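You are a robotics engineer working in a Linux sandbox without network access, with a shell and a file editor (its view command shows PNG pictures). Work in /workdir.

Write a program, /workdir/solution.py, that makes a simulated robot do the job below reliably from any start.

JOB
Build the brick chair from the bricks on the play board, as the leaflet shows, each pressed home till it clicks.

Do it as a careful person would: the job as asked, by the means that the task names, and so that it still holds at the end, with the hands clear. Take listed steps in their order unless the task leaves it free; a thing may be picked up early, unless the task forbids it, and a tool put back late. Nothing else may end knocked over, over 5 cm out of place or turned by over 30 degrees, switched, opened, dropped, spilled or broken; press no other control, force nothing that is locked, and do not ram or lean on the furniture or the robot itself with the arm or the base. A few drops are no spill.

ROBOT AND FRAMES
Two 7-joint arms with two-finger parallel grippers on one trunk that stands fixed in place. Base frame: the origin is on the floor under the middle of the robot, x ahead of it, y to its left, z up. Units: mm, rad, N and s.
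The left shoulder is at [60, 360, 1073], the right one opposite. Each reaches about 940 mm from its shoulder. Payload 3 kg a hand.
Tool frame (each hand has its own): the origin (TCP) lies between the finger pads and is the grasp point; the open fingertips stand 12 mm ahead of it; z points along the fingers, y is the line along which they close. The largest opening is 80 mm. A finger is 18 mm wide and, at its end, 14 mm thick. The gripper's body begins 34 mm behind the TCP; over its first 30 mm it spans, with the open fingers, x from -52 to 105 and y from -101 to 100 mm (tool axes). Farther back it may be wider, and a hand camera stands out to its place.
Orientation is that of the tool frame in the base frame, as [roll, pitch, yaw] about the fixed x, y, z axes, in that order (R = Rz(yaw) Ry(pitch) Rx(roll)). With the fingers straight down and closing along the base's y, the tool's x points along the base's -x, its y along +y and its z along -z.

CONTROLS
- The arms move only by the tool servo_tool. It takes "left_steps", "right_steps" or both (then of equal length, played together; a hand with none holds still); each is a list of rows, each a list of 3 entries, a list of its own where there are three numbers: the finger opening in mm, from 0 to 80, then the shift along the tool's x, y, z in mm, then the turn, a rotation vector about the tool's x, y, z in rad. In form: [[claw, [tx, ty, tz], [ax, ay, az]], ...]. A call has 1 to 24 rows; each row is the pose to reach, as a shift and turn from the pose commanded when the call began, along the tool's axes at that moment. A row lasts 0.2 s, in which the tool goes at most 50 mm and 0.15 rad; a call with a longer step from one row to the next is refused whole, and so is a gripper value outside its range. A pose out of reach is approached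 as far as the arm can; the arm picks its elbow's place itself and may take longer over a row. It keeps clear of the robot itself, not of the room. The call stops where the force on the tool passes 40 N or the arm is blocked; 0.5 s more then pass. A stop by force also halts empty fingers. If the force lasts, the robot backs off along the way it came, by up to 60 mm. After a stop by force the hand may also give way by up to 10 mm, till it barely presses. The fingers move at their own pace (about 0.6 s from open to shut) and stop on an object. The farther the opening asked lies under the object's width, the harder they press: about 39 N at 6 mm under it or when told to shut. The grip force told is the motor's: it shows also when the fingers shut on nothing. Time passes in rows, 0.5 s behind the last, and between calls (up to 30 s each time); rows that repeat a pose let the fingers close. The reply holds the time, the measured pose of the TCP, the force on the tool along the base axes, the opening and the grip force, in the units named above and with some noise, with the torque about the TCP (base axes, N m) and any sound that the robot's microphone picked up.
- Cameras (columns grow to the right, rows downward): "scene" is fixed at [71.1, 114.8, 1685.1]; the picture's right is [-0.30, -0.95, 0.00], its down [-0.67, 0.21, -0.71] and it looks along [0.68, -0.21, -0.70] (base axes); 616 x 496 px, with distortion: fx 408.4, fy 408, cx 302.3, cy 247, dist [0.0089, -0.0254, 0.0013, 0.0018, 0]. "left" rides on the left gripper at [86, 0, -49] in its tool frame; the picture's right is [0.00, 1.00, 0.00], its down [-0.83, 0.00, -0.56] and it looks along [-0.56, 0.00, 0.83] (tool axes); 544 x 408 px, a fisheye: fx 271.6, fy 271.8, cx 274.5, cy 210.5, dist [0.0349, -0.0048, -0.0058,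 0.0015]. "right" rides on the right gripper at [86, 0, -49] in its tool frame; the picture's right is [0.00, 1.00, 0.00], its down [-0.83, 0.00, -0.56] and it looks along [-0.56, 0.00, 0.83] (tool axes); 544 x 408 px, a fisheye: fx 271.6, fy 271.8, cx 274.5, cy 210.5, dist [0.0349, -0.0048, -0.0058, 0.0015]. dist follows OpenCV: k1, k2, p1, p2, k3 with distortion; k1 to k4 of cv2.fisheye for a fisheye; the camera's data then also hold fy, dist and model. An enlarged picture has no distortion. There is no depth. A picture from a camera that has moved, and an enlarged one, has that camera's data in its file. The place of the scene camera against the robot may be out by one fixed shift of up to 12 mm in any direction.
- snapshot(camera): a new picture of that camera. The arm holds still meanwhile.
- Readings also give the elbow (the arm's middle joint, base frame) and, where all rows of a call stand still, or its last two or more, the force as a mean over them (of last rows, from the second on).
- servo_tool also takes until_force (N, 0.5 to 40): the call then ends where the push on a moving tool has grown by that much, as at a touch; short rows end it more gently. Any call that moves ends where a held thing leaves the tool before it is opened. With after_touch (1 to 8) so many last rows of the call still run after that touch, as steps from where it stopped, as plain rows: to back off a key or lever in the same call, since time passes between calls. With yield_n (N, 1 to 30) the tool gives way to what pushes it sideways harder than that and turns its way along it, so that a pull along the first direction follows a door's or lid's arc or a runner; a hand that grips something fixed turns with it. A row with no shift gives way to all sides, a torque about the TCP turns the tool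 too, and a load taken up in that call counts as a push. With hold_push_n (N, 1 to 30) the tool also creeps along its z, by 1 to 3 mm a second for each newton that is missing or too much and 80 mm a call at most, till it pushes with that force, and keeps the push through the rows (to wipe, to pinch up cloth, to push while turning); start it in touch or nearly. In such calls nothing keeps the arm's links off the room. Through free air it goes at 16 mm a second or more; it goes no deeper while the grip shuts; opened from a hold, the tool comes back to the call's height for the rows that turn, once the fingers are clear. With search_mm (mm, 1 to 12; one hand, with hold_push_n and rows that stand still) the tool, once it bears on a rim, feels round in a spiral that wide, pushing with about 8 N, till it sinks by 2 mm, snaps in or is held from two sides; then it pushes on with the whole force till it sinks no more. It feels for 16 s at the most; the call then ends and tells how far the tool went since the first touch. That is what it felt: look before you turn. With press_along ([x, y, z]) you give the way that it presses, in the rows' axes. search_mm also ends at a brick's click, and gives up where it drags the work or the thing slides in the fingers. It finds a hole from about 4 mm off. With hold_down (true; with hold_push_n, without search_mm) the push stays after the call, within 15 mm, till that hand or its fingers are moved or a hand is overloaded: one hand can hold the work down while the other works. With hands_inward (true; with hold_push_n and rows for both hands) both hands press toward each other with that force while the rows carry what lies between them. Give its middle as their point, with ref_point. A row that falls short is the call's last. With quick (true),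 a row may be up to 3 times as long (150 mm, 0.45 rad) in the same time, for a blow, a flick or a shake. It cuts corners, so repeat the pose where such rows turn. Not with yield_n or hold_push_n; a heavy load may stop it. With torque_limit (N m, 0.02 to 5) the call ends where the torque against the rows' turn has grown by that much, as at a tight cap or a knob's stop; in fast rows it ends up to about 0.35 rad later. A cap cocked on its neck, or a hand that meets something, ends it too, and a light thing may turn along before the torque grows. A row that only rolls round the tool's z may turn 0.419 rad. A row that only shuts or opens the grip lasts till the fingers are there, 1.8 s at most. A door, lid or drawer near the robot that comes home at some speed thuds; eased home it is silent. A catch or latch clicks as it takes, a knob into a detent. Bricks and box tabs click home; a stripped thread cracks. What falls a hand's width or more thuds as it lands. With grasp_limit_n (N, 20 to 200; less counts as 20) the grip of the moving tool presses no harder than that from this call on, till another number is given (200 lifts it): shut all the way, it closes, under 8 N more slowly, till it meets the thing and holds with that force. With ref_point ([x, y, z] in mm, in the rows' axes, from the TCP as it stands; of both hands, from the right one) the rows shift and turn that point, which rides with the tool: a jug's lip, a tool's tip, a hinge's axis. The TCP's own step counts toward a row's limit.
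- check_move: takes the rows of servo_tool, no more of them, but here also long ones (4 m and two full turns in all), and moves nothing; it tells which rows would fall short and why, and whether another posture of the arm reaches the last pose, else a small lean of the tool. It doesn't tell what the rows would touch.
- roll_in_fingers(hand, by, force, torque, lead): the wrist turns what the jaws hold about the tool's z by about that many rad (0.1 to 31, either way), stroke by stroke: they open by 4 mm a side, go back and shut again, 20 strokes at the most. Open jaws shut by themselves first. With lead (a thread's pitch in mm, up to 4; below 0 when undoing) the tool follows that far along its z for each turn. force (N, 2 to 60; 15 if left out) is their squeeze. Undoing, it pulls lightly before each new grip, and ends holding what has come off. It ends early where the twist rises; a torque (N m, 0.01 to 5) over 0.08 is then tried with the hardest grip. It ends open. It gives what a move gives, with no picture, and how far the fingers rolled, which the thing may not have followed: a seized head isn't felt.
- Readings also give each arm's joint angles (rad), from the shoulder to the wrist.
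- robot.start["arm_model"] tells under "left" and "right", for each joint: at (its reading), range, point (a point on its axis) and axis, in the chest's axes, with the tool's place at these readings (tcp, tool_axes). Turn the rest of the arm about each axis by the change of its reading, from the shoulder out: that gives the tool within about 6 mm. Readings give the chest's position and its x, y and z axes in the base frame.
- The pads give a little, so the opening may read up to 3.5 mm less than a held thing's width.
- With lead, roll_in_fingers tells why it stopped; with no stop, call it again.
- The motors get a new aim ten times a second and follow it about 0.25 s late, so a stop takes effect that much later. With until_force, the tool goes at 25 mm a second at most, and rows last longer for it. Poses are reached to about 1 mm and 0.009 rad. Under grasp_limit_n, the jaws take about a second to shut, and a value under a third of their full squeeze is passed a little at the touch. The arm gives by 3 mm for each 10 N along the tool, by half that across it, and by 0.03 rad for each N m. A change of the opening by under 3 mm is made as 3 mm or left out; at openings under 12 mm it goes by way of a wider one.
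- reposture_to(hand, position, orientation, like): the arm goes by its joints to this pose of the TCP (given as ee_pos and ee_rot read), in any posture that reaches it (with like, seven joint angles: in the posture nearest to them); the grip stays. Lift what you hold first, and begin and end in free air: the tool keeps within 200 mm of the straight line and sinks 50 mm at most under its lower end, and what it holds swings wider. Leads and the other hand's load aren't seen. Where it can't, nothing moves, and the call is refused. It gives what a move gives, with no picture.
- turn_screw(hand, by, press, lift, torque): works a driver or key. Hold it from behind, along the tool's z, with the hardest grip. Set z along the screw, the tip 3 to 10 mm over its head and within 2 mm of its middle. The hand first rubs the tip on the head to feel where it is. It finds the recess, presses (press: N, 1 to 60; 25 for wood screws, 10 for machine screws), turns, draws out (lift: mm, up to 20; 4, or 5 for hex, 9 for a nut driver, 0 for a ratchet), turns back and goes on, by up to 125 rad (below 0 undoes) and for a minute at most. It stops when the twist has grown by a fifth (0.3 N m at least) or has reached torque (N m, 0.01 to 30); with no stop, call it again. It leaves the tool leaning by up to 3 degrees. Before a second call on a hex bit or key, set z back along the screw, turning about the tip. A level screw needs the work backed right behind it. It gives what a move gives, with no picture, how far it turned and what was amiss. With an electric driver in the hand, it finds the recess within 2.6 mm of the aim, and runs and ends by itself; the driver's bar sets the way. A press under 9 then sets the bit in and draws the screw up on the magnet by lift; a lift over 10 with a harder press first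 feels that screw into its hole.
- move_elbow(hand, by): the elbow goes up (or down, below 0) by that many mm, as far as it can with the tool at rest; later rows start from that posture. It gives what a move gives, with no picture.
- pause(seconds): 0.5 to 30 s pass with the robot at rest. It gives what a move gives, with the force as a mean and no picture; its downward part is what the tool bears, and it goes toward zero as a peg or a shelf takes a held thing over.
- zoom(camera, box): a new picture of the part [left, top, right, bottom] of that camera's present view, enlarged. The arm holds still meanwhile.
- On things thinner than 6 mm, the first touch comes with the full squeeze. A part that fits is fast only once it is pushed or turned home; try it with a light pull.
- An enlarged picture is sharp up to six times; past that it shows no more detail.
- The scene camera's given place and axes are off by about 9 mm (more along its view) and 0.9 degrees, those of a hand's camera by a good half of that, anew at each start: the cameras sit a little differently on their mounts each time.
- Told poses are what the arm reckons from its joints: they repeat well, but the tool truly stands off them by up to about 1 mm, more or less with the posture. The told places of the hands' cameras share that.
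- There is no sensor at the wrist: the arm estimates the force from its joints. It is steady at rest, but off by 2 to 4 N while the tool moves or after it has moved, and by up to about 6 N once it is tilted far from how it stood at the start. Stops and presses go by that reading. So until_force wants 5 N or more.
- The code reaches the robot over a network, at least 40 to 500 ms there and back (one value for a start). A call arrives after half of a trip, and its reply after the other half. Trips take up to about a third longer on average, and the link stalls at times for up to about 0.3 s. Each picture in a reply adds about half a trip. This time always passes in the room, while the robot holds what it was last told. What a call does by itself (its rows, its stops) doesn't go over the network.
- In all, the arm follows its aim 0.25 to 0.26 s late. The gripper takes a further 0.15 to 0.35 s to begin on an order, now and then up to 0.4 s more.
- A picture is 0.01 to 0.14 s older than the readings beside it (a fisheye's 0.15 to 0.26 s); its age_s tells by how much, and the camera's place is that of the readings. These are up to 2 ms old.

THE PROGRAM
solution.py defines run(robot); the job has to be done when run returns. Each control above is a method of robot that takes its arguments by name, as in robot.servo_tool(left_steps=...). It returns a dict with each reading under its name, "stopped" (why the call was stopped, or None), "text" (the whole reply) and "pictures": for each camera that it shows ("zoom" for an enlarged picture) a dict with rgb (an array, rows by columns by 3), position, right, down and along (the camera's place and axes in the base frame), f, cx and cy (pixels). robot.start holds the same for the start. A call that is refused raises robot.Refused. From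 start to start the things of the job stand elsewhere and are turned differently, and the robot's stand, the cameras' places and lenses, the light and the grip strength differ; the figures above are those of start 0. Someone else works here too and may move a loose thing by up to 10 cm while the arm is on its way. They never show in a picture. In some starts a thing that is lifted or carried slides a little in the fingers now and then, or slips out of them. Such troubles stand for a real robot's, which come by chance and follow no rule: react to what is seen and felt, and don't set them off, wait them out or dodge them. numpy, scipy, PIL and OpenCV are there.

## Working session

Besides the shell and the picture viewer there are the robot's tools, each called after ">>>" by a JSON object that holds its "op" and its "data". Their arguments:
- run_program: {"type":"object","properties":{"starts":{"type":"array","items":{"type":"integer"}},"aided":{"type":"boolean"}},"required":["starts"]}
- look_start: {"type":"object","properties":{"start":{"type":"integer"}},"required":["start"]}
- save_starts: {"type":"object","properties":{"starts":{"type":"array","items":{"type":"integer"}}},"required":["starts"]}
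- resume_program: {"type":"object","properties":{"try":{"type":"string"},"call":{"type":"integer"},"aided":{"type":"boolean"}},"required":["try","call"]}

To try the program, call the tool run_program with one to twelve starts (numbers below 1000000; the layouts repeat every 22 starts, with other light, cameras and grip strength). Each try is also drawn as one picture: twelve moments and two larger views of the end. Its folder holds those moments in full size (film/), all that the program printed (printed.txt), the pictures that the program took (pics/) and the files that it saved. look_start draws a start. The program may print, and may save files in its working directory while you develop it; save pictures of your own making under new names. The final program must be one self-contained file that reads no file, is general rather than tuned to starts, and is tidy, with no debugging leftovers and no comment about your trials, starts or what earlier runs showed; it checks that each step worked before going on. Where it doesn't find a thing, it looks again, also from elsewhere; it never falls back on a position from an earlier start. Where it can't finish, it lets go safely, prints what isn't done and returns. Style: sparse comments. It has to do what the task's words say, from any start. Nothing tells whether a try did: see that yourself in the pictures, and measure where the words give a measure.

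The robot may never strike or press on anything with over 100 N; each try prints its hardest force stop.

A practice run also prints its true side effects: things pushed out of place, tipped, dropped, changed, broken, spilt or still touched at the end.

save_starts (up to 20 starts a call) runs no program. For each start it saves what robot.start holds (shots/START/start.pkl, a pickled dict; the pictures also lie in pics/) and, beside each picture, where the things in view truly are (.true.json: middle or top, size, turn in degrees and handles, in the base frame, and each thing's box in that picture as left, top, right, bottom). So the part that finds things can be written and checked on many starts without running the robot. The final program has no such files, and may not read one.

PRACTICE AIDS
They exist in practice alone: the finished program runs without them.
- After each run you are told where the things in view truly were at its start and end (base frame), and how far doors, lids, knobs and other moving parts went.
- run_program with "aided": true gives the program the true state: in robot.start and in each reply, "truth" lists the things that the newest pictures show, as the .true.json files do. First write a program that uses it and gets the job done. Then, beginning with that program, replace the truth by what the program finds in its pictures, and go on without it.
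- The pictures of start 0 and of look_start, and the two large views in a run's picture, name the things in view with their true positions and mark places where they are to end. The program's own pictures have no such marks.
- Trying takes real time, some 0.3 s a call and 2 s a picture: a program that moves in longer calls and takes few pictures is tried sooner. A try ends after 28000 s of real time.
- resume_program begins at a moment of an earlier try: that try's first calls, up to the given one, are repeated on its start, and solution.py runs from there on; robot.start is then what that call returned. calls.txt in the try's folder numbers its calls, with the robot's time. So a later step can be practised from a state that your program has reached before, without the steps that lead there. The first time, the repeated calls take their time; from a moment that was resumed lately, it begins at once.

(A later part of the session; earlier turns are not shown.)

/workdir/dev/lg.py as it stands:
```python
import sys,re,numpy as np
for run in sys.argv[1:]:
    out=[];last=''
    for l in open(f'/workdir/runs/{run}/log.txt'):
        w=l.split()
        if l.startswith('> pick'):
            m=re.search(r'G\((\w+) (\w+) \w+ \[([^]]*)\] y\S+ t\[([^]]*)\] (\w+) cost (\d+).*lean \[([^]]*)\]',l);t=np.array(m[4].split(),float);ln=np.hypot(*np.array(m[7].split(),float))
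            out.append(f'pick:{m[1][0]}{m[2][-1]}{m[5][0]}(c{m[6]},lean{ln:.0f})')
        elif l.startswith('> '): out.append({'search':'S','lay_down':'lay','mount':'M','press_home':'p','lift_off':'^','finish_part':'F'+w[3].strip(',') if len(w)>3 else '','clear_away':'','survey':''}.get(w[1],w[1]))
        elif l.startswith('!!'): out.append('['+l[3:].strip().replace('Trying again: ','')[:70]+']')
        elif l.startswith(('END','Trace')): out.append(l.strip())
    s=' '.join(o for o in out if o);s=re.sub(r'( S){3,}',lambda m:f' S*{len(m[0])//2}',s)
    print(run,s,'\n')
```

>>> {"op": "run_program", "data": {"starts": [63,110,111,112,113,114,115,116,117,118,119,120], "aided": true}}

```text
start 63: the program ran to its end; ended at 1504 s after 1063 calls; force stops 0; side effects: none; picture: runs/020_start63/film.png
truly, at the start (base frame, mm): green base plate middle [907.0, -64.0, 794.0], turned 164.0 degrees; brown two-by-two brick middle [623.0, -54.0, 801.0], turned -148.0 degrees; brown two-by-two brick middle [810.0, 95.0, 801.0], turned 17.0 degrees; brown two-by-two brick middle [627.0, 190.0, 792.0], turned -43.0 degrees; brown two-by-two brick middle [815.0, -234.0, 801.0], turned -108.0 degrees; yellow two-by-eight brick middle [867.0, -324.0, 798.0], turned -152.0 degrees; yellow two-by-eight brick middle [749.0, -7.0, 801.0], turned 133.0 degrees; red two-by-six building plate middle [651.0, 89.0, 794.0], turned 136.0 degrees; red two-by-six building plate middle [742.0, 85.0, 794.0], turned 129.0 degrees; yellow two-by-two brick middle [627.0, 32.0, 801.0], turned -53.0 degrees; yellow two-by-two brick middle [682.0, -76.0, 801.0], turned 148.0 degrees; orange two-by-six building plate middle [528.0, -29.0, 794.0], turned -46.0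 degrees; yellow two-by-two brick middle [740.0, 161.0, 801.0], turned -142.0 degrees; yellow two-by-two brick middle [735.0, -245.0, 801.0], turned -34.0 degrees; orange two-by-six brick middle [641.0, -166.0, 801.0], turned 143.0 degrees; tennis ball middle [780.0, 264.0, 813.0], turned -42.0 degrees
truly, at the end (base frame, mm): green base plate middle [749.0, -129.0, 794.0], turned 164.0 degrees; brown two-by-two brick middle [766.0, -184.0, 807.0], turned 164.0 degrees; brown two-by-two brick middle [704.0, -166.0, 807.0], turned -16.0 degrees; brown two-by-two brick middle [732.0, -74.0, 807.0], turned 164.0 degrees; yellow two-by-eight brick middle [779.0, -138.0, 826.0], turned -106.0 degrees; yellow two-by-eight brick middle [718.0, -120.0, 826.0], turned 74.0 degrees; red two-by-six building plate middle [749.0, -129.0, 839.0], turned -16.0 degrees; red two-by-six building plate middle [735.0, -175.0, 839.0], turned -16.0 degrees; yellow two-by-two brick middle [732.0, -74.0, 846.0], turned -16.0 degrees; yellow two-by-two brick middle [793.0, -92.0, 871.0], turned -106.0 degrees; orange two-by-six building plate middle [762.0, -83.0, 858.0], turned 164.0 degrees; yellow two-by-two brick middle [732.0, -74.0, 871.0], turned -16.0 degrees; yellow two-by-two brick middle [793.0, -92.0, 846.0], turned -16.0 degrees; orange two-by-six brick middle [762.0, -83.0, 890.0], turned -16.0 degrees; charging stand middle [566.0, 495.0, 826.0], turned -45.0 degrees
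truly, parts that move: scale tare button slides from 0 (shut) to 2 (open) mm: -0 at the start, -0 to -0 on the way, -0 at the end
Trying again: the yellow 2x8 brick is not where it was seen
Trying again: the yellow 2x2 brick does not slip over its studs
The chair is built.

start 110: the program ran to its end; ended at 852 s after 771 calls; force stops 0; side effects: none; picture: runs/020_start110/film.png
truly, at the start (base frame, mm): green base plate middle [532.0, -51.0, 794.0], turned -27.0 degrees; brown two-by-two brick middle [658.0, -1.0, 801.0], turned -9.0 degrees; brown two-by-two brick middle [772.0, -174.0, 801.0], turned 124.0 degrees; brown two-by-two brick middle [648.0, 222.0, 801.0], turned 158.0 degrees; brown two-by-two brick middle [724.0, 178.0, 801.0], turned 64.0 degrees; yellow two-by-eight brick middle [844.0, -139.0, 801.0], turned 160.0 degrees; yellow two-by-eight brick middle [653.0, 86.0, 801.0], turned 133.0 degrees; red two-by-six building plate middle [556.0, 182.0, 794.0], turned 136.0 degrees; red two-by-six building plate middle [683.0, 135.0, 794.0], turned -42.0 degrees; yellow two-by-two brick middle [723.0, -76.0, 801.0], turned 82.0 degrees; yellow two-by-two brick middle [560.0, 330.0, 792.0], turned 141.0 degrees; orange two-by-six building plate middle [432.0, 65.0, 794.0], turned -46.0 degrees; yellow two-by-two brick middle [627.0, -204.0, 796.0], turned -116.0 degrees; yellow two-by-two brick middle [682.0, -129.0, 801.0], turned 79.0 degrees; orange two-by-six brick middle [448.0, 129.0, 801.0], turned -31.0 degrees; tennis ball middle [664.0, 377.0, 813.0], turned -45.0 degrees
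truly, at the end (base frame, mm): green base plate middle [576.0, 13.0, 794.0], turned -28.0 degrees; brown two-by-two brick middle [582.0, -44.0, 807.0], turned -28.0 degrees; brown two-by-two brick middle [525.0, -14.0, 807.0], turned 152.0 degrees; brown two-by-two brick middle [570.0, 71.0, 807.0], turned -118.0 degrees; brown two-by-two brick middle [627.0, 40.0, 807.0], turned -118.0 degrees; yellow two-by-eight brick middle [548.0, 28.0, 826.0], turned -118.0 degrees; yellow two-by-eight brick middle [604.0, -2.0, 826.0], turned 62.0 degrees; red two-by-six building plate middle [576.0, 13.0, 839.0], turned 152.0 degrees; red two-by-six building plate middle [599.0, 56.0, 839.0], turned -28.0 degrees; yellow two-by-two brick middle [582.0, -44.0, 845.0], turned 62.0 degrees; yellow two-by-two brick middle [582.0, -44.0, 871.0], turned -28.0 degrees; orange two-by-six building plate middle [553.0, -29.0, 858.0], turned -28.0 degrees; yellow two-by-two brick middle [525.0, -14.0, 871.0], turned -118.0 degrees; yellow two-by-two brick middle [525.0, -14.0, 845.0], turned -28.0 degrees; orange two-by-six brick middle [553.0, -29.0, 890.0], turned -28.0 degrees
truly, parts that move: storage box left latch turns from 0 (shut) to 120 (open) degrees: -0 at the start, -0 to -0 on the way, -0 at the end
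The chair is built.

start 111: the program ran to its end; ended at 1095 s after 706 calls; force stops 1, the hardest at 40 N; side effects: none; picture: runs/020_start111/film.png
truly, at the start (base frame, mm): green base plate middle [491.0, 61.0, 794.0], turned -92.0 degrees; brown two-by-two brick middle [599.0, 82.0, 801.0], turned 147.0 degrees; brown two-by-two brick middle [552.0, -34.0, 801.0], turned -134.0 degrees; brown two-by-two brick middle [645.0, -9.0, 801.0], turned -150.0 degrees; brown two-by-two brick middle [671.0, 87.0, 801.0], turned 74.0 degrees; yellow two-by-eight brick middle [547.0, -191.0, 801.0], turned 86.0 degrees; yellow two-by-eight brick middle [529.0, 162.0, 801.0], turned 1.0 degrees; red two-by-six building plate middle [625.0, 241.0, 794.0], turned 89.0 degrees; red two-by-six building plate middle [684.0, 185.0, 794.0], turned 90.0 degrees; yellow two-by-two brick middle [393.0, -121.0, 796.0], turned -84.0 degrees; yellow two-by-two brick middle [410.0, 283.0, 797.0], turned 20.0 degrees; orange two-by-six building plate middle [678.0, 338.0, 785.0], turned 0.0 degrees; yellow two-by-two brick middle [774.0, 155.0, 797.0], turned -103.0 degrees; yellow two-by-two brick middle [629.0, -157.0, 801.0], turned -168.0 degrees; orange two-by-six brick middle [550.0, 300.0, 801.0], turned 75.0 degrees; storage box left latch middle [769.0, -236.0, 926.0], turned to -0.0 degrees (shut 0.0, open 120.0)
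truly, at the end (base frame, mm): green base plate middle [504.0, 55.0, 794.0], turned -93.0 degrees; brown two-by-two brick middle [550.0, 21.0, 807.0], turned 86.0 degrees; brown two-by-two brick middle [458.0, 90.0, 807.0], turned -93.0 degrees; brown two-by-two brick middle [553.0, 84.0, 807.0], turned 177.0 degrees; brown two-by-two brick middle [454.0, 26.0, 807.0], turned 87.0 degrees; yellow two-by-eight brick middle [502.0, 23.0, 826.0], turned 177.0 degrees; yellow two-by-eight brick middle [506.0, 87.0, 826.0], turned -3.0 degrees; red two-by-six building plate middle [504.0, 55.0, 839.0], turned 87.0 degrees; red two-by-six building plate middle [456.0, 58.0, 839.0], turned 87.0 degrees; yellow two-by-two brick middle [554.0, 84.0, 845.0], turned -3.0 degrees; yellow two-by-two brick middle [554.0, 84.0, 871.0], turned -3.0 degrees; orange two-by-six building plate middle [552.0, 52.0, 858.0], turned -94.0 degrees; yellow two-by-two brick middle [550.0, 20.0, 871.0], turned 177.0 degrees; yellow two-by-two brick middle [550.0, 20.0, 846.0], turned -93.0 degrees; orange two-by-six brick middle [552.0, 52.0, 890.0], turned 87.0 degrees
truly, parts that move: storage box left latch turns from 0 (shut) to 120 (open) degrees: -0 at the start, -0 to -0 on the way, -0 at the end; puzzle cube top layer turns from 0 (shut) to 360 (open) degrees: -0 at the start, -0 to -0 on the way, -0 at the end
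The chair is built.

start 112: the program ran to its end; ended at 729 s after 627 calls; force stops 0; side effects: none; picture: runs/020_start112/film.png
truly, at the start (base frame, mm): green base plate middle [620.0, -69.0, 794.0], turned -44.0 degrees; brown two-by-two brick middle [568.0, -3.0, 801.0], turned 112.0 degrees; brown two-by-two brick middle [753.0, -101.0, 801.0], turned 71.0 degrees; brown two-by-two brick middle [552.0, 257.0, 792.0], turned -144.0 degrees; brown two-by-two brick middle [816.0, -184.0, 801.0], turned 61.0 degrees; yellow two-by-eight brick middle [855.0, -114.0, 801.0], turned -32.0 degrees; yellow two-by-eight brick middle [639.0, 216.0, 801.0], turned 5.0 degrees; red two-by-six building plate middle [577.0, 151.0, 794.0], turned 137.0 degrees; red two-by-six building plate middle [742.0, 141.0, 794.0], turned 12.0 degrees; yellow two-by-two brick middle [745.0, -232.0, 801.0], turned -43.0 degrees; yellow two-by-two brick middle [604.0, 42.0, 801.0], turned 177.0 degrees; orange two-by-six building plate middle [423.0, 86.0, 794.0], turned -52.0 degrees; yellow two-by-two brick middle [708.0, -154.0, 801.0], turned 50.0 degrees; yellow two-by-two brick middle [806.0, -256.0, 797.0], turned 121.0 degrees; orange two-by-six brick middle [500.0, 129.0, 801.0], turned 168.0 degrees; tennis ball middle [694.0, 331.0, 813.0], turned -32.0 degrees
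truly, at the end (base frame, mm): green base plate middle [622.0, -76.0, 794.0], turned -44.0 degrees; brown two-by-two brick middle [612.0, -133.0, 807.0], turned 136.0 degrees; brown two-by-two brick middle [678.0, -64.0, 807.0], turned 46.0 degrees; brown two-by-two brick middle [566.0, -89.0, 807.0], turned -134.0 degrees; brown two-by-two brick middle [632.0, -19.0, 807.0], turned 46.0 degrees; yellow two-by-eight brick middle [645.0, -98.0, 826.0], turned 46.0 degrees; yellow two-by-eight brick middle [599.0, -54.0, 826.0], turned -134.0 degrees; red two-by-six building plate middle [655.0, -42.0, 839.0], turned 136.0 degrees; red two-by-six building plate middle [622.0, -76.0, 839.0], turned -44.0 degrees; yellow two-by-two brick middle [566.0, -89.0, 846.0], turned -44.0 degrees; yellow two-by-two brick middle [612.0, -133.0, 871.0], turned 136.0 degrees; orange two-by-six building plate middle [589.0, -111.0, 858.0], turned -44.0 degrees; yellow two-by-two brick middle [612.0, -133.0, 846.0], turned -44.0 degrees; yellow two-by-two brick middle [566.0, -89.0, 871.0], turned 136.0 degrees; orange two-by-six brick middle [589.0, -111.0, 890.0], turned 136.0 degrees; charging stand middle [495.0, 566.0, 826.0], turned -45.0 degrees
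truly, parts that move: storage box left latch turns from 0 (shut) to 120 (open) degrees: -0 at the start, -0 to -0 on the way, -0 at the end; puzzle cube top layer turns from 0 (shut) to 360 (open) degrees: -0 at the start, -0 to -0 on the way, -0 at the end
The chair is built.

start 113: the program ran to its end; ended at 917 s after 694 calls; force stops 0; side effects: none; picture: runs/020_start113/film.png
truly, at the start (base frame, mm): green base plate middle [632.0, -197.0, 794.0], turned -56.0 degrees; brown two-by-two brick middle [424.0, -68.0, 801.0], turned 51.0 degrees; brown two-by-two brick middle [774.0, -220.0, 801.0], turned -92.0 degrees; brown two-by-two brick middle [445.0, -3.0, 797.0], turned -61.0 degrees; brown two-by-two brick middle [730.0, -344.0, 801.0], turned 143.0 degrees; yellow two-by-eight brick middle [880.0, -288.0, 801.0], turned 125.0 degrees; yellow two-by-eight brick middle [789.0, 69.0, 798.0], turned -69.0 degrees; red two-by-six building plate middle [721.0, -69.0, 794.0], turned -111.0 degrees; red two-by-six building plate middle [896.0, -120.0, 794.0], turned -77.0 degrees; yellow two-by-two brick middle [726.0, -254.0, 801.0], turned -154.0 degrees; yellow two-by-two brick middle [578.0, -82.0, 801.0], turned -66.0 degrees; orange two-by-six building plate middle [522.0, -129.0, 794.0], turned -39.0 degrees; yellow two-by-two brick middle [786.0, -145.0, 801.0], turned -1.0 degrees; yellow two-by-two brick middle [783.0, -361.0, 801.0], turned -139.0 degrees; orange two-by-six brick middle [632.0, 4.0, 801.0], turned -17.0 degrees; tennis ball middle [709.0, 235.0, 813.0], turned -57.0 degrees
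truly, at the end (base frame, mm): green base plate middle [669.0, -190.0, 794.0], turned -54.0 degrees; brown two-by-two brick middle [612.0, -193.0, 807.0], turned 36.0 degrees; brown two-by-two brick middle [650.0, -244.0, 807.0], turned -144.0 degrees; brown two-by-two brick middle [689.0, -136.0, 807.0], turned -144.0 degrees; brown two-by-two brick middle [727.0, -187.0, 807.0], turned -144.0 degrees; yellow two-by-eight brick middle [650.0, -164.0, 826.0], turned 36.0 degrees; yellow two-by-eight brick middle [688.0, -216.0, 826.0], turned -144.0 degrees; red two-by-six building plate middle [669.0, -190.0, 839.0], turned -54.0 degrees; red two-by-six building plate middle [708.0, -161.0, 839.0], turned -54.0 degrees; yellow two-by-two brick middle [650.0, -244.0, 871.0], turned -144.0 degrees; yellow two-by-two brick middle [612.0, -192.0, 871.0], turned -54.0 degrees; orange two-by-six building plate middle [631.0, -218.0, 858.0], turned 126.0 degrees; yellow two-by-two brick middle [612.0, -192.0, 846.0], turned 36.0 degrees; yellow two-by-two brick middle [650.0, -244.0, 846.0], turned -144.0 degrees; orange two-by-six brick middle [631.0, -218.0, 890.0], turned -54.0 degrees; charging stand middle [530.0, 460.0, 826.0], turned -45.0 degrees
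truly, parts that move: storage box left latch turns from 0 (shut) to 120 (open) degrees: -0 at the start, -0 to -0 on the way, -0 at the end
Trying again: the red 2x6 plate lies less handy than it seemed
The chair is built.

start 114: the program ran to its end; ended at 1048 s after 775 calls; force stops 0; side effects: none; picture: runs/020_start114/film.png
truly, at the start (base frame, mm): green base plate middle [578.0, -27.0, 794.0], turned -46.0 degrees; brown two-by-two brick middle [503.0, 42.0, 801.0], turned -131.0 degrees; brown two-by-two brick middle [473.0, -15.0, 801.0], turned -150.0 degrees; brown two-by-two brick middle [650.0, 185.0, 801.0], turned 64.0 degrees; brown two-by-two brick middle [722.0, 155.0, 801.0], turned 41.0 degrees; yellow two-by-eight brick middle [820.0, -101.0, 801.0], turned 156.0 degrees; yellow two-by-eight brick middle [638.0, 97.0, 801.0], turned 132.0 degrees; red two-by-six building plate middle [530.0, 252.0, 794.0], turned 27.0 degrees; red two-by-six building plate middle [612.0, 239.0, 794.0], turned -137.0 degrees; yellow two-by-two brick middle [773.0, -156.0, 801.0], turned 16.0 degrees; yellow two-by-two brick middle [562.0, 162.0, 801.0], turned 73.0 degrees; orange two-by-six building plate middle [376.0, 107.0, 794.0], turned -72.0 degrees; yellow two-by-two brick middle [735.0, -45.0, 801.0], turned -168.0 degrees; yellow two-by-two brick middle [827.0, 30.0, 801.0], turned -141.0 degrees; orange two-by-six brick middle [459.0, 117.0, 801.0], turned -47.0 degrees; tennis ball middle [663.0, 388.0, 813.0], turned -48.0 degrees
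truly, at the end (base frame, mm): green base plate middle [591.0, -39.0, 794.0], turned -46.0 degrees; brown two-by-two brick middle [534.0, -49.0, 807.0], turned -136.0 degrees; brown two-by-two brick middle [579.0, -95.0, 807.0], turned -136.0 degrees; brown two-by-two brick middle [648.0, -28.0, 807.0], turned 44.0 degrees; brown two-by-two brick middle [603.0, 18.0, 807.0], turned 44.0 degrees; yellow two-by-eight brick middle [569.0, -16.0, 826.0], turned -136.0 degrees; yellow two-by-eight brick middle [613.0, -61.0, 826.0], turned 44.0 degrees; red two-by-six building plate middle [591.0, -39.0, 839.0], turned 134.0 degrees; red two-by-six building plate middle [625.0, -5.0, 839.0], turned -46.0 degrees; yellow two-by-two brick middle [534.0, -49.0, 871.0], turned 44.0 degrees; yellow two-by-two brick middle [579.0, -95.0, 845.0], turned 44.0 degrees; orange two-by-six building plate middle [557.0, -72.0, 858.0], turned -46.0 degrees; yellow two-by-two brick middle [534.0, -49.0, 846.0], turned 44.0 degrees; yellow two-by-two brick middle [579.0, -95.0, 871.0], turned -136.0 degrees; orange two-by-six brick middle [557.0, -72.0, 890.0], turned -46.0 degrees; charging stand middle [459.0, 601.0, 826.0], turned -45.0 degrees
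truly, parts that move: storage box left latch turns from 0 (shut) to 120 (open) degrees: -0 at the start, -0 to -0 on the way, -0 at the end
Trying again: the yellow 2x2 brick is no longer between the fingers
The chair is built.

start 115: the program ran to its end; ended at 895 s after 692 calls; force stops 1, the hardest at 40 N; side effects: none; picture: runs/020_start115/film.png
truly, at the start (base frame, mm): green base plate middle [662.0, -172.0, 794.0], turned -51.0 degrees; brown two-by-two brick middle [728.0, -284.0, 801.0], turned 24.0 degrees; brown two-by-two brick middle [840.0, -286.0, 801.0], turned -115.0 degrees; brown two-by-two brick middle [446.0, -80.0, 797.0], turned 7.0 degrees; brown two-by-two brick middle [780.0, 52.0, 801.0], turned 59.0 degrees; yellow two-by-eight brick middle [921.0, -237.0, 801.0], turned -43.0 degrees; yellow two-by-eight brick middle [713.0, -35.0, 801.0], turned 134.0 degrees; red two-by-six building plate middle [799.0, -5.0, 794.0], turned -133.0 degrees; red two-by-six building plate middle [614.0, 175.0, 791.0], turned -144.0 degrees; yellow two-by-two brick middle [829.0, -168.0, 801.0], turned 69.0 degrees; yellow two-by-two brick middle [687.0, 161.0, 801.0], turned 140.0 degrees; orange two-by-six building plate middle [533.0, 81.0, 793.0], turned 68.0 degrees; yellow two-by-two brick middle [699.0, -334.0, 796.0], turned 154.0 degrees; yellow two-by-two brick middle [794.0, -219.0, 801.0], turned -7.0 degrees; orange two-by-six brick middle [611.0, -59.0, 801.0], turned -120.0 degrees; play board middle [722.0, -91.0, 784.0], turned -44.0 degrees
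truly, at the end (base frame, mm): green base plate middle [672.0, -172.0, 794.0], turned -49.0 degrees; brown two-by-two brick middle [657.0, -228.0, 807.0], turned 41.0 degrees; brown two-by-two brick middle [615.0, -180.0, 807.0], turned -139.0 degrees; brown two-by-two brick middle [730.0, -165.0, 807.0], turned -49.0 degrees; brown two-by-two brick middle [688.0, -116.0, 807.0], turned 41.0 degrees; yellow two-by-eight brick middle [693.0, -196.0, 826.0], turned -139.0 degrees; yellow two-by-eight brick middle [651.0, -148.0, 826.0], turned 41.0 degrees; red two-by-six building plate middle [672.0, -172.0, 839.0], turned -49.0 degrees; red two-by-six building plate middle [709.0, -141.0, 839.0], turned -49.0 degrees; yellow two-by-two brick middle [657.0, -228.0, 871.0], turned -49.0 degrees; yellow two-by-two brick middle [615.0, -179.0, 871.0], turned 131.0 degrees; orange two-by-six building plate middle [636.0, -204.0, 858.0], turned 131.0 degrees; yellow two-by-two brick middle [657.0, -228.0, 846.0], turned 131.0 degrees; yellow two-by-two brick middle [615.0, -179.0, 846.0], turned 41.0 degrees; orange two-by-six brick middle [636.0, -203.0, 890.0], turned -49.0 degrees; charging stand middle [530.0, 460.0, 826.0], turned -45.0 degrees
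truly, parts that move: scale tare button slides from 0 (shut) to 2 (open) mm: -0 at the start, -0 to -0 on the way, -0 at the end; storage box left latch turns from 0 (shut) to 120 (open) degrees: -0 at the start, -0 to -0 on the way, -0 at the end
Trying again: the fingers did not get round the red 2x6 plate
Trying again: the fingers did not get round the red 2x6 plate
Trying again: the fingers did not get round the red 2x6 plate
Trying again: the orange 2x6 plate is no longer between the fingers
The chair is built.

start 116: the program ran to its end; ended at 707 s after 615 calls; force stops 0; side effects: none; picture: runs/020_start116/film.png
truly, at the start (base frame, mm): green base plate middle [636.0, -104.0, 794.0], turned -49.0 degrees; brown two-by-two brick middle [515.0, -76.0, 801.0], turned -88.0 degrees; brown two-by-two brick middle [684.0, -171.0, 801.0], turned 136.0 degrees; brown two-by-two brick middle [614.0, -10.0, 801.0], turned 21.0 degrees; brown two-by-two brick middle [805.0, -250.0, 801.0], turned 163.0 degrees; yellow two-by-eight brick middle [887.0, -173.0, 801.0], turned -110.0 degrees; yellow two-by-eight brick middle [897.0, -47.0, 801.0], turned 34.0 degrees; red two-by-six building plate middle [561.0, 132.0, 794.0], turned 175.0 degrees; red two-by-six building plate middle [684.0, 78.0, 794.0], turned 73.0 degrees; yellow two-by-two brick middle [767.0, -300.0, 801.0], turned 157.0 degrees; yellow two-by-two brick middle [782.0, 147.0, 798.0], turned 24.0 degrees; orange two-by-six building plate middle [448.0, 4.0, 794.0], turned 0.0 degrees; yellow two-by-two brick middle [714.0, -24.0, 801.0], turned -64.0 degrees; yellow two-by-two brick middle [774.0, -123.0, 801.0], turned 148.0 degrees; orange two-by-six brick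 middle [525.0, 46.0, 801.0], turned -50.0 degrees; tennis ball middle [774.0, 321.0, 813.0], turned -38.0 degrees
truly, at the end (base frame, mm): green base plate middle [650.0, -109.0, 794.0], turned -49.0 degrees; brown two-by-two brick middle [665.0, -53.0, 807.0], turned -138.0 degrees; brown two-by-two brick middle [635.0, -165.0, 807.0], turned 41.0 degrees; brown two-by-two brick middle [707.0, -101.0, 807.0], turned -49.0 degrees; brown two-by-two brick middle [593.0, -117.0, 807.0], turned 131.0 degrees; yellow two-by-eight brick middle [671.0, -133.0, 826.0], turned 41.0 degrees; yellow two-by-eight brick middle [629.0, -85.0, 826.0], turned -139.0 degrees; red two-by-six building plate middle [686.0, -77.0, 839.0], turned 131.0 degrees; red two-by-six building plate middle [650.0, -109.0, 839.0], turned 131.0 degrees; yellow two-by-two brick middle [593.0, -117.0, 846.0], turned 131.0 degrees; yellow two-by-two brick middle [635.0, -165.0, 846.0], turned -49.0 degrees; orange two-by-six building plate middle [614.0, -141.0, 858.0], turned -49.0 degrees; yellow two-by-two brick middle [593.0, -117.0, 871.0], turned 41.0 degrees; yellow two-by-two brick middle [636.0, -165.0, 871.0], turned 41.0 degrees; orange two-by-six brick middle [614.0, -141.0, 890.0], turned -49.0 degrees; charging stand middle [530.0, 531.0, 826.0], turned -45.0 degrees
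truly, parts that move: storage box left latch turns from 0 (shut) to 120 (open) degrees: -0 at the start, -0 to -0 on the way, -0 at the end
Trying again: the brown 2x2 brick is not where it was seen
Trying again: the yellow 2x8 brick lies less handy than it seemed
The chair is built.

start 117: the program ran to its end; ended at 1219 s after 794 calls; force stops 1, the hardest at 40 N; side effects: none; picture: runs/020_start117/film.png
truly, at the start (base frame, mm): green base plate middle [631.0, -83.0, 794.0], turned -43.0 degrees; brown two-by-two brick middle [575.0, -14.0, 801.0], turned -46.0 degrees; brown two-by-two brick middle [717.0, -241.0, 801.0], turned 58.0 degrees; brown two-by-two brick middle [562.0, 191.0, 801.0], turned 46.0 degrees; brown two-by-two brick middle [770.0, 168.0, 796.0], turned 49.0 degrees; yellow two-by-eight brick middle [841.0, -97.0, 801.0], turned 136.0 degrees; yellow two-by-eight brick middle [715.0, 35.0, 801.0], turned -104.0 degrees; red two-by-six building plate middle [671.0, 166.0, 794.0], turned -161.0 degrees; red two-by-six building plate middle [868.0, 2.0, 794.0], turned -95.0 degrees; yellow two-by-two brick middle [715.0, -135.0, 801.0], turned -131.0 degrees; yellow two-by-two brick middle [412.0, 26.0, 801.0], turned 29.0 degrees; orange two-by-six building plate middle [497.0, -68.0, 793.0], turned 137.0 degrees; yellow two-by-two brick middle [813.0, -195.0, 801.0], turned -28.0 degrees; yellow two-by-two brick middle [655.0, -188.0, 801.0], turned -72.0 degrees; orange two-by-six brick middle [544.0, 71.0, 801.0], turned -12.0 degrees; tennis ball middle [707.0, 362.0, 813.0], turned -57.0 degrees
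truly, at the end (base frame, mm): green base plate middle [644.0, -89.0, 794.0], turned -41.0 degrees; brown two-by-two brick middle [588.0, -104.0, 807.0], turned -41.0 degrees; brown two-by-two brick middle [636.0, -146.0, 807.0], turned 49.0 degrees; brown two-by-two brick middle [699.0, -74.0, 807.0], turned 49.0 degrees; brown two-by-two brick middle [651.0, -32.0, 807.0], turned -41.0 degrees; yellow two-by-eight brick middle [620.0, -68.0, 826.0], turned 49.0 degrees; yellow two-by-eight brick middle [668.0, -110.0, 826.0], turned -131.0 degrees; red two-by-six building plate middle [675.0, -53.0, 839.0], turned 139.0 degrees; red two-by-six building plate middle [644.0, -89.0, 839.0], turned 139.0 degrees; yellow two-by-two brick middle [588.0, -104.0, 871.0], turned 139.0 degrees; yellow two-by-two brick middle [636.0, -146.0, 871.0], turned -42.0 degrees; orange two-by-six building plate middle [612.0, -125.0, 858.0], turned 139.0 degrees; yellow two-by-two brick middle [636.0, -146.0, 845.0], turned -42.0 degrees; yellow two-by-two brick middle [588.0, -104.0, 846.0], turned -131.0 degrees; orange two-by-six brick middle [612.0, -125.0, 890.0], turned -41.0 degrees; charging stand middle [495.0, 566.0, 826.0], turned -45.0 degrees
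truly, parts that move: storage box left latch turns from 0 (shut) to 120 (open) degrees: -0 at the start, -0 to -0 on the way, -0 at the end
Trying again: the brown 2x2 brick is no longer between the fingers
Trying again: the orange 2x6 plate lies less handy than it seemed
The chair is built.

start 118: the program ran to its end; ended at 698 s after 617 calls; force stops 0; side effects: none; picture: runs/020_start118/film.png
truly, at the start (base frame, mm): green base plate middle [617.0, -128.0, 794.0], turned -48.0 degrees; brown two-by-two brick middle [530.0, 55.0, 801.0], turned -151.0 degrees; brown two-by-two brick middle [697.0, -197.0, 801.0], turned 134.0 degrees; brown two-by-two brick middle [519.0, -106.0, 801.0], turned 155.0 degrees; brown two-by-two brick middle [605.0, -1.0, 801.0], turned 111.0 degrees; yellow two-by-eight brick middle [841.0, -205.0, 801.0], turned 152.0 degrees; yellow two-by-eight brick middle [741.0, -14.0, 801.0], turned 5.0 degrees; red two-by-six building plate middle [616.0, 214.0, 794.0], turned -15.0 degrees; red two-by-six building plate middle [672.0, 94.0, 794.0], turned 133.0 degrees; yellow two-by-two brick middle [781.0, -291.0, 801.0], turned 145.0 degrees; yellow two-by-two brick middle [643.0, -232.0, 801.0], turned -31.0 degrees; orange two-by-six building plate middle [491.0, -14.0, 794.0], turned 96.0 degrees; yellow two-by-two brick middle [696.0, -315.0, 801.0], turned 91.0 degrees; yellow two-by-two brick middle [752.0, -224.0, 801.0], turned 75.0 degrees; orange two-by-six brick middle [375.0, 2.0, 797.0], turned 47.0 degrees; play board middle [687.0, -63.0, 784.0], turned -48.0 degrees
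truly, at the end (base frame, mm): green base plate middle [627.0, -132.0, 794.0], turned -50.0 degrees; brown two-by-two brick middle [643.0, -76.0, 807.0], turned -140.0 degrees; brown two-by-two brick middle [684.0, -125.0, 807.0], turned 130.0 degrees; brown two-by-two brick middle [570.0, -138.0, 807.0], turned 40.0 degrees; brown two-by-two brick middle [611.0, -187.0, 807.0], turned 130.0 degrees; yellow two-by-eight brick middle [606.0, -107.0, 826.0], turned -140.0 degrees; yellow two-by-eight brick middle [648.0, -156.0, 826.0], turned 40.0 degrees; red two-by-six building plate middle [664.0, -101.0, 839.0], turned -50.0 degrees; red two-by-six building plate middle [627.0, -132.0, 839.0], turned 130.0 degrees; yellow two-by-two brick middle [611.0, -187.0, 871.0], turned 130.0 degrees; yellow two-by-two brick middle [611.0, -187.0, 846.0], turned -50.0 degrees; orange two-by-six building plate middle [590.0, -163.0, 858.0], turned 130.0 degrees; yellow two-by-two brick middle [570.0, -138.0, 845.0], turned 130.0 degrees; yellow two-by-two brick middle [570.0, -138.0, 871.0], turned -50.0 degrees; orange two-by-six brick middle [590.0, -163.0, 890.0], turned 130.0 degrees; charging stand middle [495.0, 495.0, 826.0], turned -45.0 degrees
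truly, parts that move: storage box left latch turns from 0 (shut) to 120 (open) degrees: -0 at the start, -0 to -0 on the way, -0 at the end; scale tare button slides from 0 (shut) to 2 (open) mm: -0 at the start, -0 to -0 on the way, -0 at the end
Trying again: the brown 2x2 brick is no longer between the fingers
Trying again: the red 2x6 plate is no longer between the fingers
The chair is built.

start 119: the program ran to its end; ended at 802 s after 632 calls; force stops 0; side effects: none; picture: runs/020_start119/film.png
truly, at the start (base frame, mm): green base plate middle [552.0, -106.0, 794.0], turned -17.0 degrees; brown two-by-two brick middle [730.0, 122.0, 801.0], turned -52.0 degrees; brown two-by-two brick middle [658.0, -259.0, 801.0], turned 180.0 degrees; brown two-by-two brick middle [554.0, 94.0, 801.0], turned 15.0 degrees; brown two-by-two brick middle [686.0, -209.0, 801.0], turned -121.0 degrees; yellow two-by-eight brick middle [813.0, -60.0, 801.0], turned -47.0 degrees; yellow two-by-eight brick middle [697.0, -10.0, 801.0], turned -113.0 degrees; red two-by-six building plate middle [470.0, 154.0, 793.0], turned -69.0 degrees; red two-by-six building plate middle [647.0, 110.0, 794.0], turned -27.0 degrees; yellow two-by-two brick middle [767.0, -246.0, 801.0], turned -117.0 degrees; yellow two-by-two brick middle [600.0, 236.0, 801.0], turned -178.0 degrees; orange two-by-six building plate middle [452.0, -17.0, 794.0], turned 140.0 degrees; yellow two-by-two brick middle [774.0, -176.0, 801.0], turned 72.0 degrees; yellow two-by-two brick middle [642.0, -181.0, 801.0], turned 44.0 degrees; orange two-by-six brick middle [463.0, 46.0, 801.0], turned -46.0 degrees; tennis ball middle [689.0, 327.0, 813.0], turned -64.0 degrees
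truly, at the end (base frame, mm): green base plate middle [601.0, -72.0, 794.0], turned -13.0 degrees; brown two-by-two brick middle [580.0, -18.0, 807.0], turned -13.0 degrees; brown two-by-two brick middle [559.0, -112.0, 807.0], turned 167.0 degrees; brown two-by-two brick middle [621.0, -126.0, 807.0], turned -13.0 degrees; brown two-by-two brick middle [643.0, -33.0, 807.0], turned -13.0 degrees; yellow two-by-eight brick middle [570.0, -65.0, 826.0], turned -103.0 degrees; yellow two-by-eight brick middle [632.0, -79.0, 826.0], turned -103.0 degrees; red two-by-six building plate middle [612.0, -26.0, 839.0], turned -13.0 degrees; red two-by-six building plate middle [601.0, -72.0, 839.0], turned -13.0 degrees; yellow two-by-two brick middle [559.0, -112.0, 846.0], turned -103.0 degrees; yellow two-by-two brick middle [622.0, -126.0, 871.0], turned 167.0 degrees; orange two-by-six building plate middle [590.0, -119.0, 858.0], turned 167.0 degrees; yellow two-by-two brick middle [622.0, -126.0, 845.0], turned 77.0 degrees; yellow two-by-two brick middle [559.0, -112.0, 871.0], turned -13.0 degrees; orange two-by-six brick middle [590.0, -119.0, 890.0], turned -13.0 degrees; charging stand middle [459.0, 531.0, 826.0], turned -45.0 degrees
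truly, parts that move: storage box left latch turns from 0 (shut) to 120 (open) degrees: -0 at the start, -0 to -0 on the way, -0 at the end
The chair is built.

start 120: the program ran to its end; ended at 760 s after 643 calls; force stops 0; side effects: none; picture: runs/020_start120/film.png
truly, at the start (base frame, mm): green base plate middle [584.0, -96.0, 794.0], turned -45.0 degrees; brown two-by-two brick middle [422.0, 97.0, 801.0], turned 68.0 degrees; brown two-by-two brick middle [581.0, -228.0, 792.0], turned 47.0 degrees; brown two-by-two brick middle [638.0, 199.0, 801.0], turned -117.0 degrees; brown two-by-two brick middle [741.0, -111.0, 801.0], turned -60.0 degrees; yellow two-by-eight brick middle [839.0, -171.0, 801.0], turned 45.0 degrees; yellow two-by-eight brick middle [643.0, 28.0, 801.0], turned 133.0 degrees; red two-by-six building plate middle [531.0, 8.0, 794.0], turned -31.0 degrees; red two-by-six building plate middle [627.0, 129.0, 794.0], turned 136.0 degrees; yellow two-by-two brick middle [742.0, -26.0, 801.0], turned -143.0 degrees; yellow two-by-two brick middle [717.0, 164.0, 797.0], turned 135.0 degrees; orange two-by-six building plate middle [388.0, -3.0, 794.0], turned -25.0 degrees; yellow two-by-two brick middle [726.0, -173.0, 801.0], turned -67.0 degrees; yellow two-by-two brick middle [766.0, -237.0, 801.0], turned -43.0 degrees; orange two-by-six brick middle [735.0, 78.0, 801.0], turned -102.0 degrees; tennis ball middle [649.0, 313.0, 813.0], turned -8.0 degrees
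truly, at the end (base frame, mm): green base plate middle [590.0, -98.0, 794.0], turned -45.0 degrees; brown two-by-two brick middle [647.0, -86.0, 807.0], turned 45.0 degrees; brown two-by-two brick middle [579.0, -154.0, 807.0], turned 45.0 degrees; brown two-by-two brick middle [602.0, -41.0, 807.0], turned -135.0 degrees; brown two-by-two brick middle [534.0, -109.0, 807.0], turned -45.0 degrees; yellow two-by-eight brick middle [568.0, -75.0, 826.0], turned 45.0 degrees; yellow two-by-eight brick middle [613.0, -120.0, 826.0], turned 45.0 degrees; red two-by-six building plate middle [624.0, -64.0, 839.0], turned -45.0 degrees; red two-by-six building plate middle [590.0, -98.0, 839.0], turned 135.0 degrees; yellow two-by-two brick middle [579.0, -154.0, 846.0], turned -135.0 degrees; yellow two-by-two brick middle [534.0, -109.0, 871.0], turned 45.0 degrees; orange two-by-six building plate middle [556.0, -131.0, 858.0], turned -45.0 degrees; yellow two-by-two brick middle [534.0, -109.0, 846.0], turned -135.0 degrees; yellow two-by-two brick middle [579.0, -154.0, 871.0], turned -45.0 degrees; orange two-by-six brick middle [556.0, -132.0, 890.0], turned -45.0 degrees; charging stand middle [459.0, 531.0, 826.0], turned -45.0 degrees
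truly, parts that move: storage box left latch turns from 0 (shut) to 120 (open) degrees: -0 at the start, -0 to -0 on the way, -0 at the end
Trying again: the brown 2x2 brick is not where it was seen
The chair is built.
```

```bash
cd /workdir/dev; cat /tmp/s3.txt | cut -c1-200; python3 lg.py 020_start63 020_start115; python3 ps6.py 020 | head -60; grep -n "passed its limit\|on the tool pass\|blocked" /workdir/runs/020_*/log.txt | cut -c1-200
```

```text
new 100 st 7 ok 49s 1 2 3 4 Lr6 Dr6 5 Lo6 6 7 8 9 Lo6 10 11 12 13 14
new 101 st 8 ok 20s 1 2 3 4 Ly2 5 6 7 Ly2 8 9 Ly2 10 11 12 13 14
new 102 st 13 ok 28s Dg8 1 2 3 4 Lr6 Ly8 Ly2 5 Lo6 6 7 8 9 10 11 12 13 14
new 103 st 14 ok 15s 1 2 3 4 5 Lo6 Ly8 6 7 8 9 10 11 12 13 14
new 104 st 15 ok 18s Dg8 1 2 3 Ly8 Ly2 Lb2 4 5 6 7 8 9 10 11 12 13 14
new 105 st 16 FAIL the red 2x6 plate would not go on 152s Ly2 1 2 3 4 Lo6 Ly8 Ly2 Lr6 5 6 Lr6 Lr6 Lr6 Lr6 Lr6 Lr6 Lr6 Lr6 Lr6 Lr6 Lr6 Lr6 Lr6 Lr6 Lr6 Lr6 Lr6 Lr6 Lr6 Lr6 Lr6 Lr6 Lr6 Lr6 Lr6 Lr6 Lr6 Lr
new 106 st 17 ok 57s 1 2 3 4 Lo6 Ly2 5 6 7 Lr6 8 Ly2 9 Ly2 10 11 12 13 14
new 107 st 18 ok 21s Dg8 1 2 3 Lb2 4 Ly8 5 6 7 8 9 Lo6 10 11 12 13 14
new 108 st 19 FAIL [the red 2x6 plate cannot be moved] 235s Ly2 Lb2 Lo6 Ly2 1 2 3 4 5 Lr6 6 7 Lo6 [the red 2x6 plate cannot be moved] S [the red 2x6 plate cannot be moved] S [the red 2x6 plate cannot 
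new 109 st 20 ok 25s Lb2 Dg8 1 2 3 Ly2 4 Ly2 5 6 7 8 9 10 11 12 13 14
new 110 st 44 ok 37s 1 2 3 4 Lr6 Lr6 Lo6 5 6 7 8 9 10 11 12 13 14
new 111 st 46 ok 47s 1 2 3 4 Lo6 Dy8 Ly8 Ly2 5 Lr6 Lr6 6 7 8 9 10 11 12 13 14
new 112 st 48 ok 77s 1 2 3 4 Do6 Lo6 5 6 Dr6 7 Ly2 8 Ly2 9 10 11 12 13 14
new 113 st 53 ok 20s 1 2 3 Lb2 4 Lo6 5 6 7 8 9 10 11 12 13 14
new 114 st 54 ok 16s 1 2 3 4 5 6 7 8 9 10 11 12 13 14
new 115 st 55 ok 22s 1 2 3 4 Ly2 5 Ly8 6 7 8 Lo6 9 10 11 12 13 14
new 116 st 56 FAIL the red 2x6 plate would not go on 65s 1 2 3 4 Lo6 5 6 Ly2 Lr6 Lr6 Lr6 Lr6 Lr6 Lr6 Lr6 Lr6 Lr6 Lr6 Lr6 Lr6 Lr6 Lr6 Lr6 Lr6 Lr6 Lr6 Lr6 Lr6 Lr6 Lr6 Lr6 Lr6 Lr6 Lr6 Lr6 Lr6 Lr6
new 117 st 57 ok 75s Ly2 Dg8 1 2 3 Lb2 4 Ly2 Lo6 5 Lr6 6 Lo6 7 8 Ly2 9 10 11 12 13 14
new 118 st 58 ok 56s 1 2 3 4 Lr6 Ly8 5 6 7 8 Ly2 Ly2 Lo6 9 10 11 12 13 14
new 119 st 59 ok 75s 1 2 3 Ly2 Lb2 4 Lo6 Ly8 Ly8 5 6 7 8 Lo6 9 10 11 12 13 14
new 120 st 60 ok 43s Lb2 Dg8 1 2 3 4 Lo6 5 Ly2 Ly8 6 7 8 9 10 11 12 13 14
new 121 st 62 ok 19s Dg8 1 2 3 Ly2 Ly8 Lb2 4 Ly2 5 Lr6 6 7 8 9 10 11 12 13 14
new 122 st 63 ok 46s Ly2 Lo6 Ly8 Lb2 Ly8 Dg8 1 2 3 Lb2 4 Lo6 5 Ly8 6 7 8 9 Lo6 10 11 12 13 14
new 123 st 65 ok 17s 1 2 3 Lb2 4 Lr6 5 6 7 Lo6 8 Ly2 9 10 11 12 Ly2 13 14
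020_start63 S slide pick:y8l(c2,lean1) [the yellow 2x8 brick is not where it was seen] S slide pick:y8r(c9,lean1) lay slide pick:o6r(c5,lean1) lay slide pick:b2r(c6,lean0) M p F1 pick:b2r(c13,lean1) M p F2 pick:b2r(c12,lean1) M p F3 pick:b2l(c8,lean8) lay pick:b2r(c20,lean9) M p F4 pick:y8r(c7,lean0) M p F5 pick:y8r(c19,lean17) M p F6 pick:r6r(c26,lean1) M p F7 pick:r6l(c0,lean1) lay pick:r6r(c47,lean17) M p ^ F8 tap pick:y2l(c19,lean8) lay pick:y2r(c20,lean1) M p F9 slide pick:y2r(c20,lean17) M p F10 pick:o6r(c29,lean9) M p F11 pick:y2l(c33,lean9) M p ^ p ^ p ^ p ^ p ^ p ^ p ^ p ^ p ^ p ^ [the yellow 2x2 brick does not slip over its studs] S lay pick:y2r(c23,lean0) M p F12 pick:y2l(c56,lean9) lay pick:y2r(c28,lean9) M p F13 pick:o6r(c10,lean0) M p F14 [The chair is built.] END built 15 cpu 135 wall 1833 

020_start115 S pick:b2r(c1,lean0) M p ^ F1 tap pick:b2r(c3,lean0) M p F2 pick:b2r(c7,lean15) M p F3 pick:b2l(c20,lean8) M p F4 pick:y8r(c71,lean26) lay pick:y8r(c6,lean1) M p F5 pick:y8r(c5,lean1) M p F6 pick:r6r(c14,lean14) [the fingers did not get round the red 2x6 plate] S pick:r6r(c28,lean9) M p F7 pick:o6r(c23,lean9) lay pick:r6r(c16,lean14) [the fingers did not get round the red 2x6 plate] S pick:r6r(c38,lean17) [the fingers did not get round the red 2x6 plate] S pick:r6l(c40,lean18) M lay pick:r6r(c19,lean0) M p F8 pick:y2r(c16,lean17) M p F9 pick:y2r(c18,lean9) M p F10 pick:o6r(c8,lean13) M [the orange 2x6 plate is no longer between the fingers] S pick:o6r(c5,lean0) M p F11 pick:y2r(c15,lean8) M p F12 pick:y2r(c13,lean9) M p F13 pick:o6r(c19,lean18) M p F14 [The chair is built.] END built 15 cpu 79 wall 1055 

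020 [(1, 154), (2, 10), (3, 2), (7, 1), (11, 1)] 12.5
020_start110 p3 l
     (-0.3,-0.0)3.8 (0.6,-0.7)3.7 (1.0,-0.8)3.7 (0.6,-0.8)3.7 end (0.4,-0.3)6.2 F20
     (0.6,0.4)3.9 (0.7,-0.2)3.8 (-0.8,-1.3)3.6 (-0.3,-1.1)3.9 end (-0.1,-0.9)6.0 F16
     (-0.1,0.2)3.7 (-0.9,-1.4)3.4 (-0.5,-2.0)2.7 end (-0.4,-3.0)-0.6 F20 OK
020_start110 p7 l
     (-0.5,-0.8)4.5 (-0.5,-0.0)4.5 (0.7,-0.4)4.3 (-0.3,0.3)4.4 end (-0.2,0.3)6.2 F5
     (0.3,-0.1)4.2 (0.0,0.3)4.2 (0.1,-0.3)4.2 (-1.1,-0.2)4.2 end (-0.9,-0.2)6.0 F5
     (1.1,-0.1)4.2 (0.4,0.7)3.5 end (-0.8,0.9)0.3 F20 OK
020_start114 p5 l
     (0.2,-0.7)4.4 (0.6,-1.1)4.6 (-0.3,-1.0)4.6 (0.4,-0.6)4.4 end (0.3,0.2)6.5 F5
     (-0.2,-0.3)4.6 (0.8,-0.3)4.4 (-0.0,0.1)4.3 (-0.6,0.2)4.3 end (-0.9,0.1)7.0 F6
     (0.6,-0.4)4.3 (1.0,-0.9)4.2 (0.1,0.8)4.3 (0.7,-0.8)4.4 end (0.7,0.8)5.2 F5
     (0.2,0.1)4.5 (-1.1,-0.3)4.3 (-0.8,0.3)4.2 (1.1,-0.0)4.4 end (0.9,-0.1)6.4 F7
     (0.8,-0.5)4.1 (0.3,-0.1)4.3 (0.9,0.1)4.3 (-0.5,-0.7)4.1 end (-0.5,-0.7)5.9 F6
     (0.5,0.5)5.4 (-0.0,-0.2)4.4 (-0.2,0.7)4.3 (-1.2,-0.8)4.1 end (-0.8,-0.2)6.4 F7
     (0.1,0.6)4.4 (-0.6,-1.3)4.3 (-1.5,-0.2)3.4 end (-1.4,-1.7)0.3 F22 OK
020_start63 p12 l
     (0.3,-0.5)4.7 (0.3,-0.3)4.8 (0.8,0.1)4.9 (0.2,-0.2)4.6 end (-0.6,-0.2)6.7 F5
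     (-1.3,0.7)4.5 (0.5,0.0)4.6 (-0.3,0.1)4.5 (0.2,1.1)4.4 end (-0.0,1.2)6.9 F6
     (-0.7,-0.6)4.4 (0.1,0.6)4.5 (-0.6,-0.2)4.4 (-0.6,0.8)4.3 end (-0.7,0.8)7.4 F5
     (-0.2,0.5)4.5 (0.4,-0.4)4.3 (-1.0,0.6)4.5 (0.5,-0.2)4.3 end (0.6,-0.1)6.5 F4
     (-0.1,-0.1)4.5 (-0.4,-0.0)4.5 (1.4,1.3)4.6 (0.1,0.1)4.3 end (0.0,0.4)6.3 F6
     (-1.2,0.0)4.3 (1.1,0.5)4.5 (0.5,0.2)4.4 (-0.1,-0.8)4.5 end (-0.3,-0.8)6.3 F7
     (1.3,-0.1)4.5 (-0.6,0.6)4.4 (-1.4,-0.6)4.5 (0.6,1.7)4.5 end (0.7,1.6)6.5 F6
     (1.1,0.3)4.3 (-1.1,0.1)4.2 (1.0,-0.1)4.4 (-0.8,-0.7)4.4 end (-0.9,-0.7)6.9 F6
     (0.3,0.1)4.9 (1.2,1.5)5.0 (0.2,1.2)4.9 (1.7,-0.6)4.8 end (1.3,-0.6)6.1 F6
     (1.0,1.2)4.6 (1.2,-0.8)4.4 (-0.7,-1.2)4.6 (-0.8,0.1)4.4 end (-0.9,-0.1)6.4 F5
     (-0.1,0.7)4.1 (0.2,-0.6)3.0 end (-0.4,0.2)-0.2 F12 OK
/workdir/runs/020_start111/log.txt:247:    #277 l servo t463.0 [475.9 341.2 803.4] F[-0.2 -1.7  0.1] g9.9 rows 9 err [57.88 -1.7  -0.1 ] 2 tw -0.20 j7 -0.84 {'hold_push_n': 8, 'press_along': [-0.00299
/workdir/runs/020_start115/log.txt:416:    #483 r servo t626.0 [ 703.7 -139.2  846.5] F[-1.8 -2.4  2.1] g30.8 rows 2 err [ 1.98  0.01 14.04] 6 REL [ 0.47  1.66 -0.27] rot [ 2. -2. -2.]  click stopped 
/workdir/runs/020_start117/log.txt:292:    #343 r servo t507.5 [523.3 -51.7 812.1] F[-0.1 -0.5  0.8] g1.8 rows 4 err [-4.67 -1.23 -0.7 ] 6 {'hold_push_n': 8, 'press_along': [-0.001999998666667239, -0.
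```

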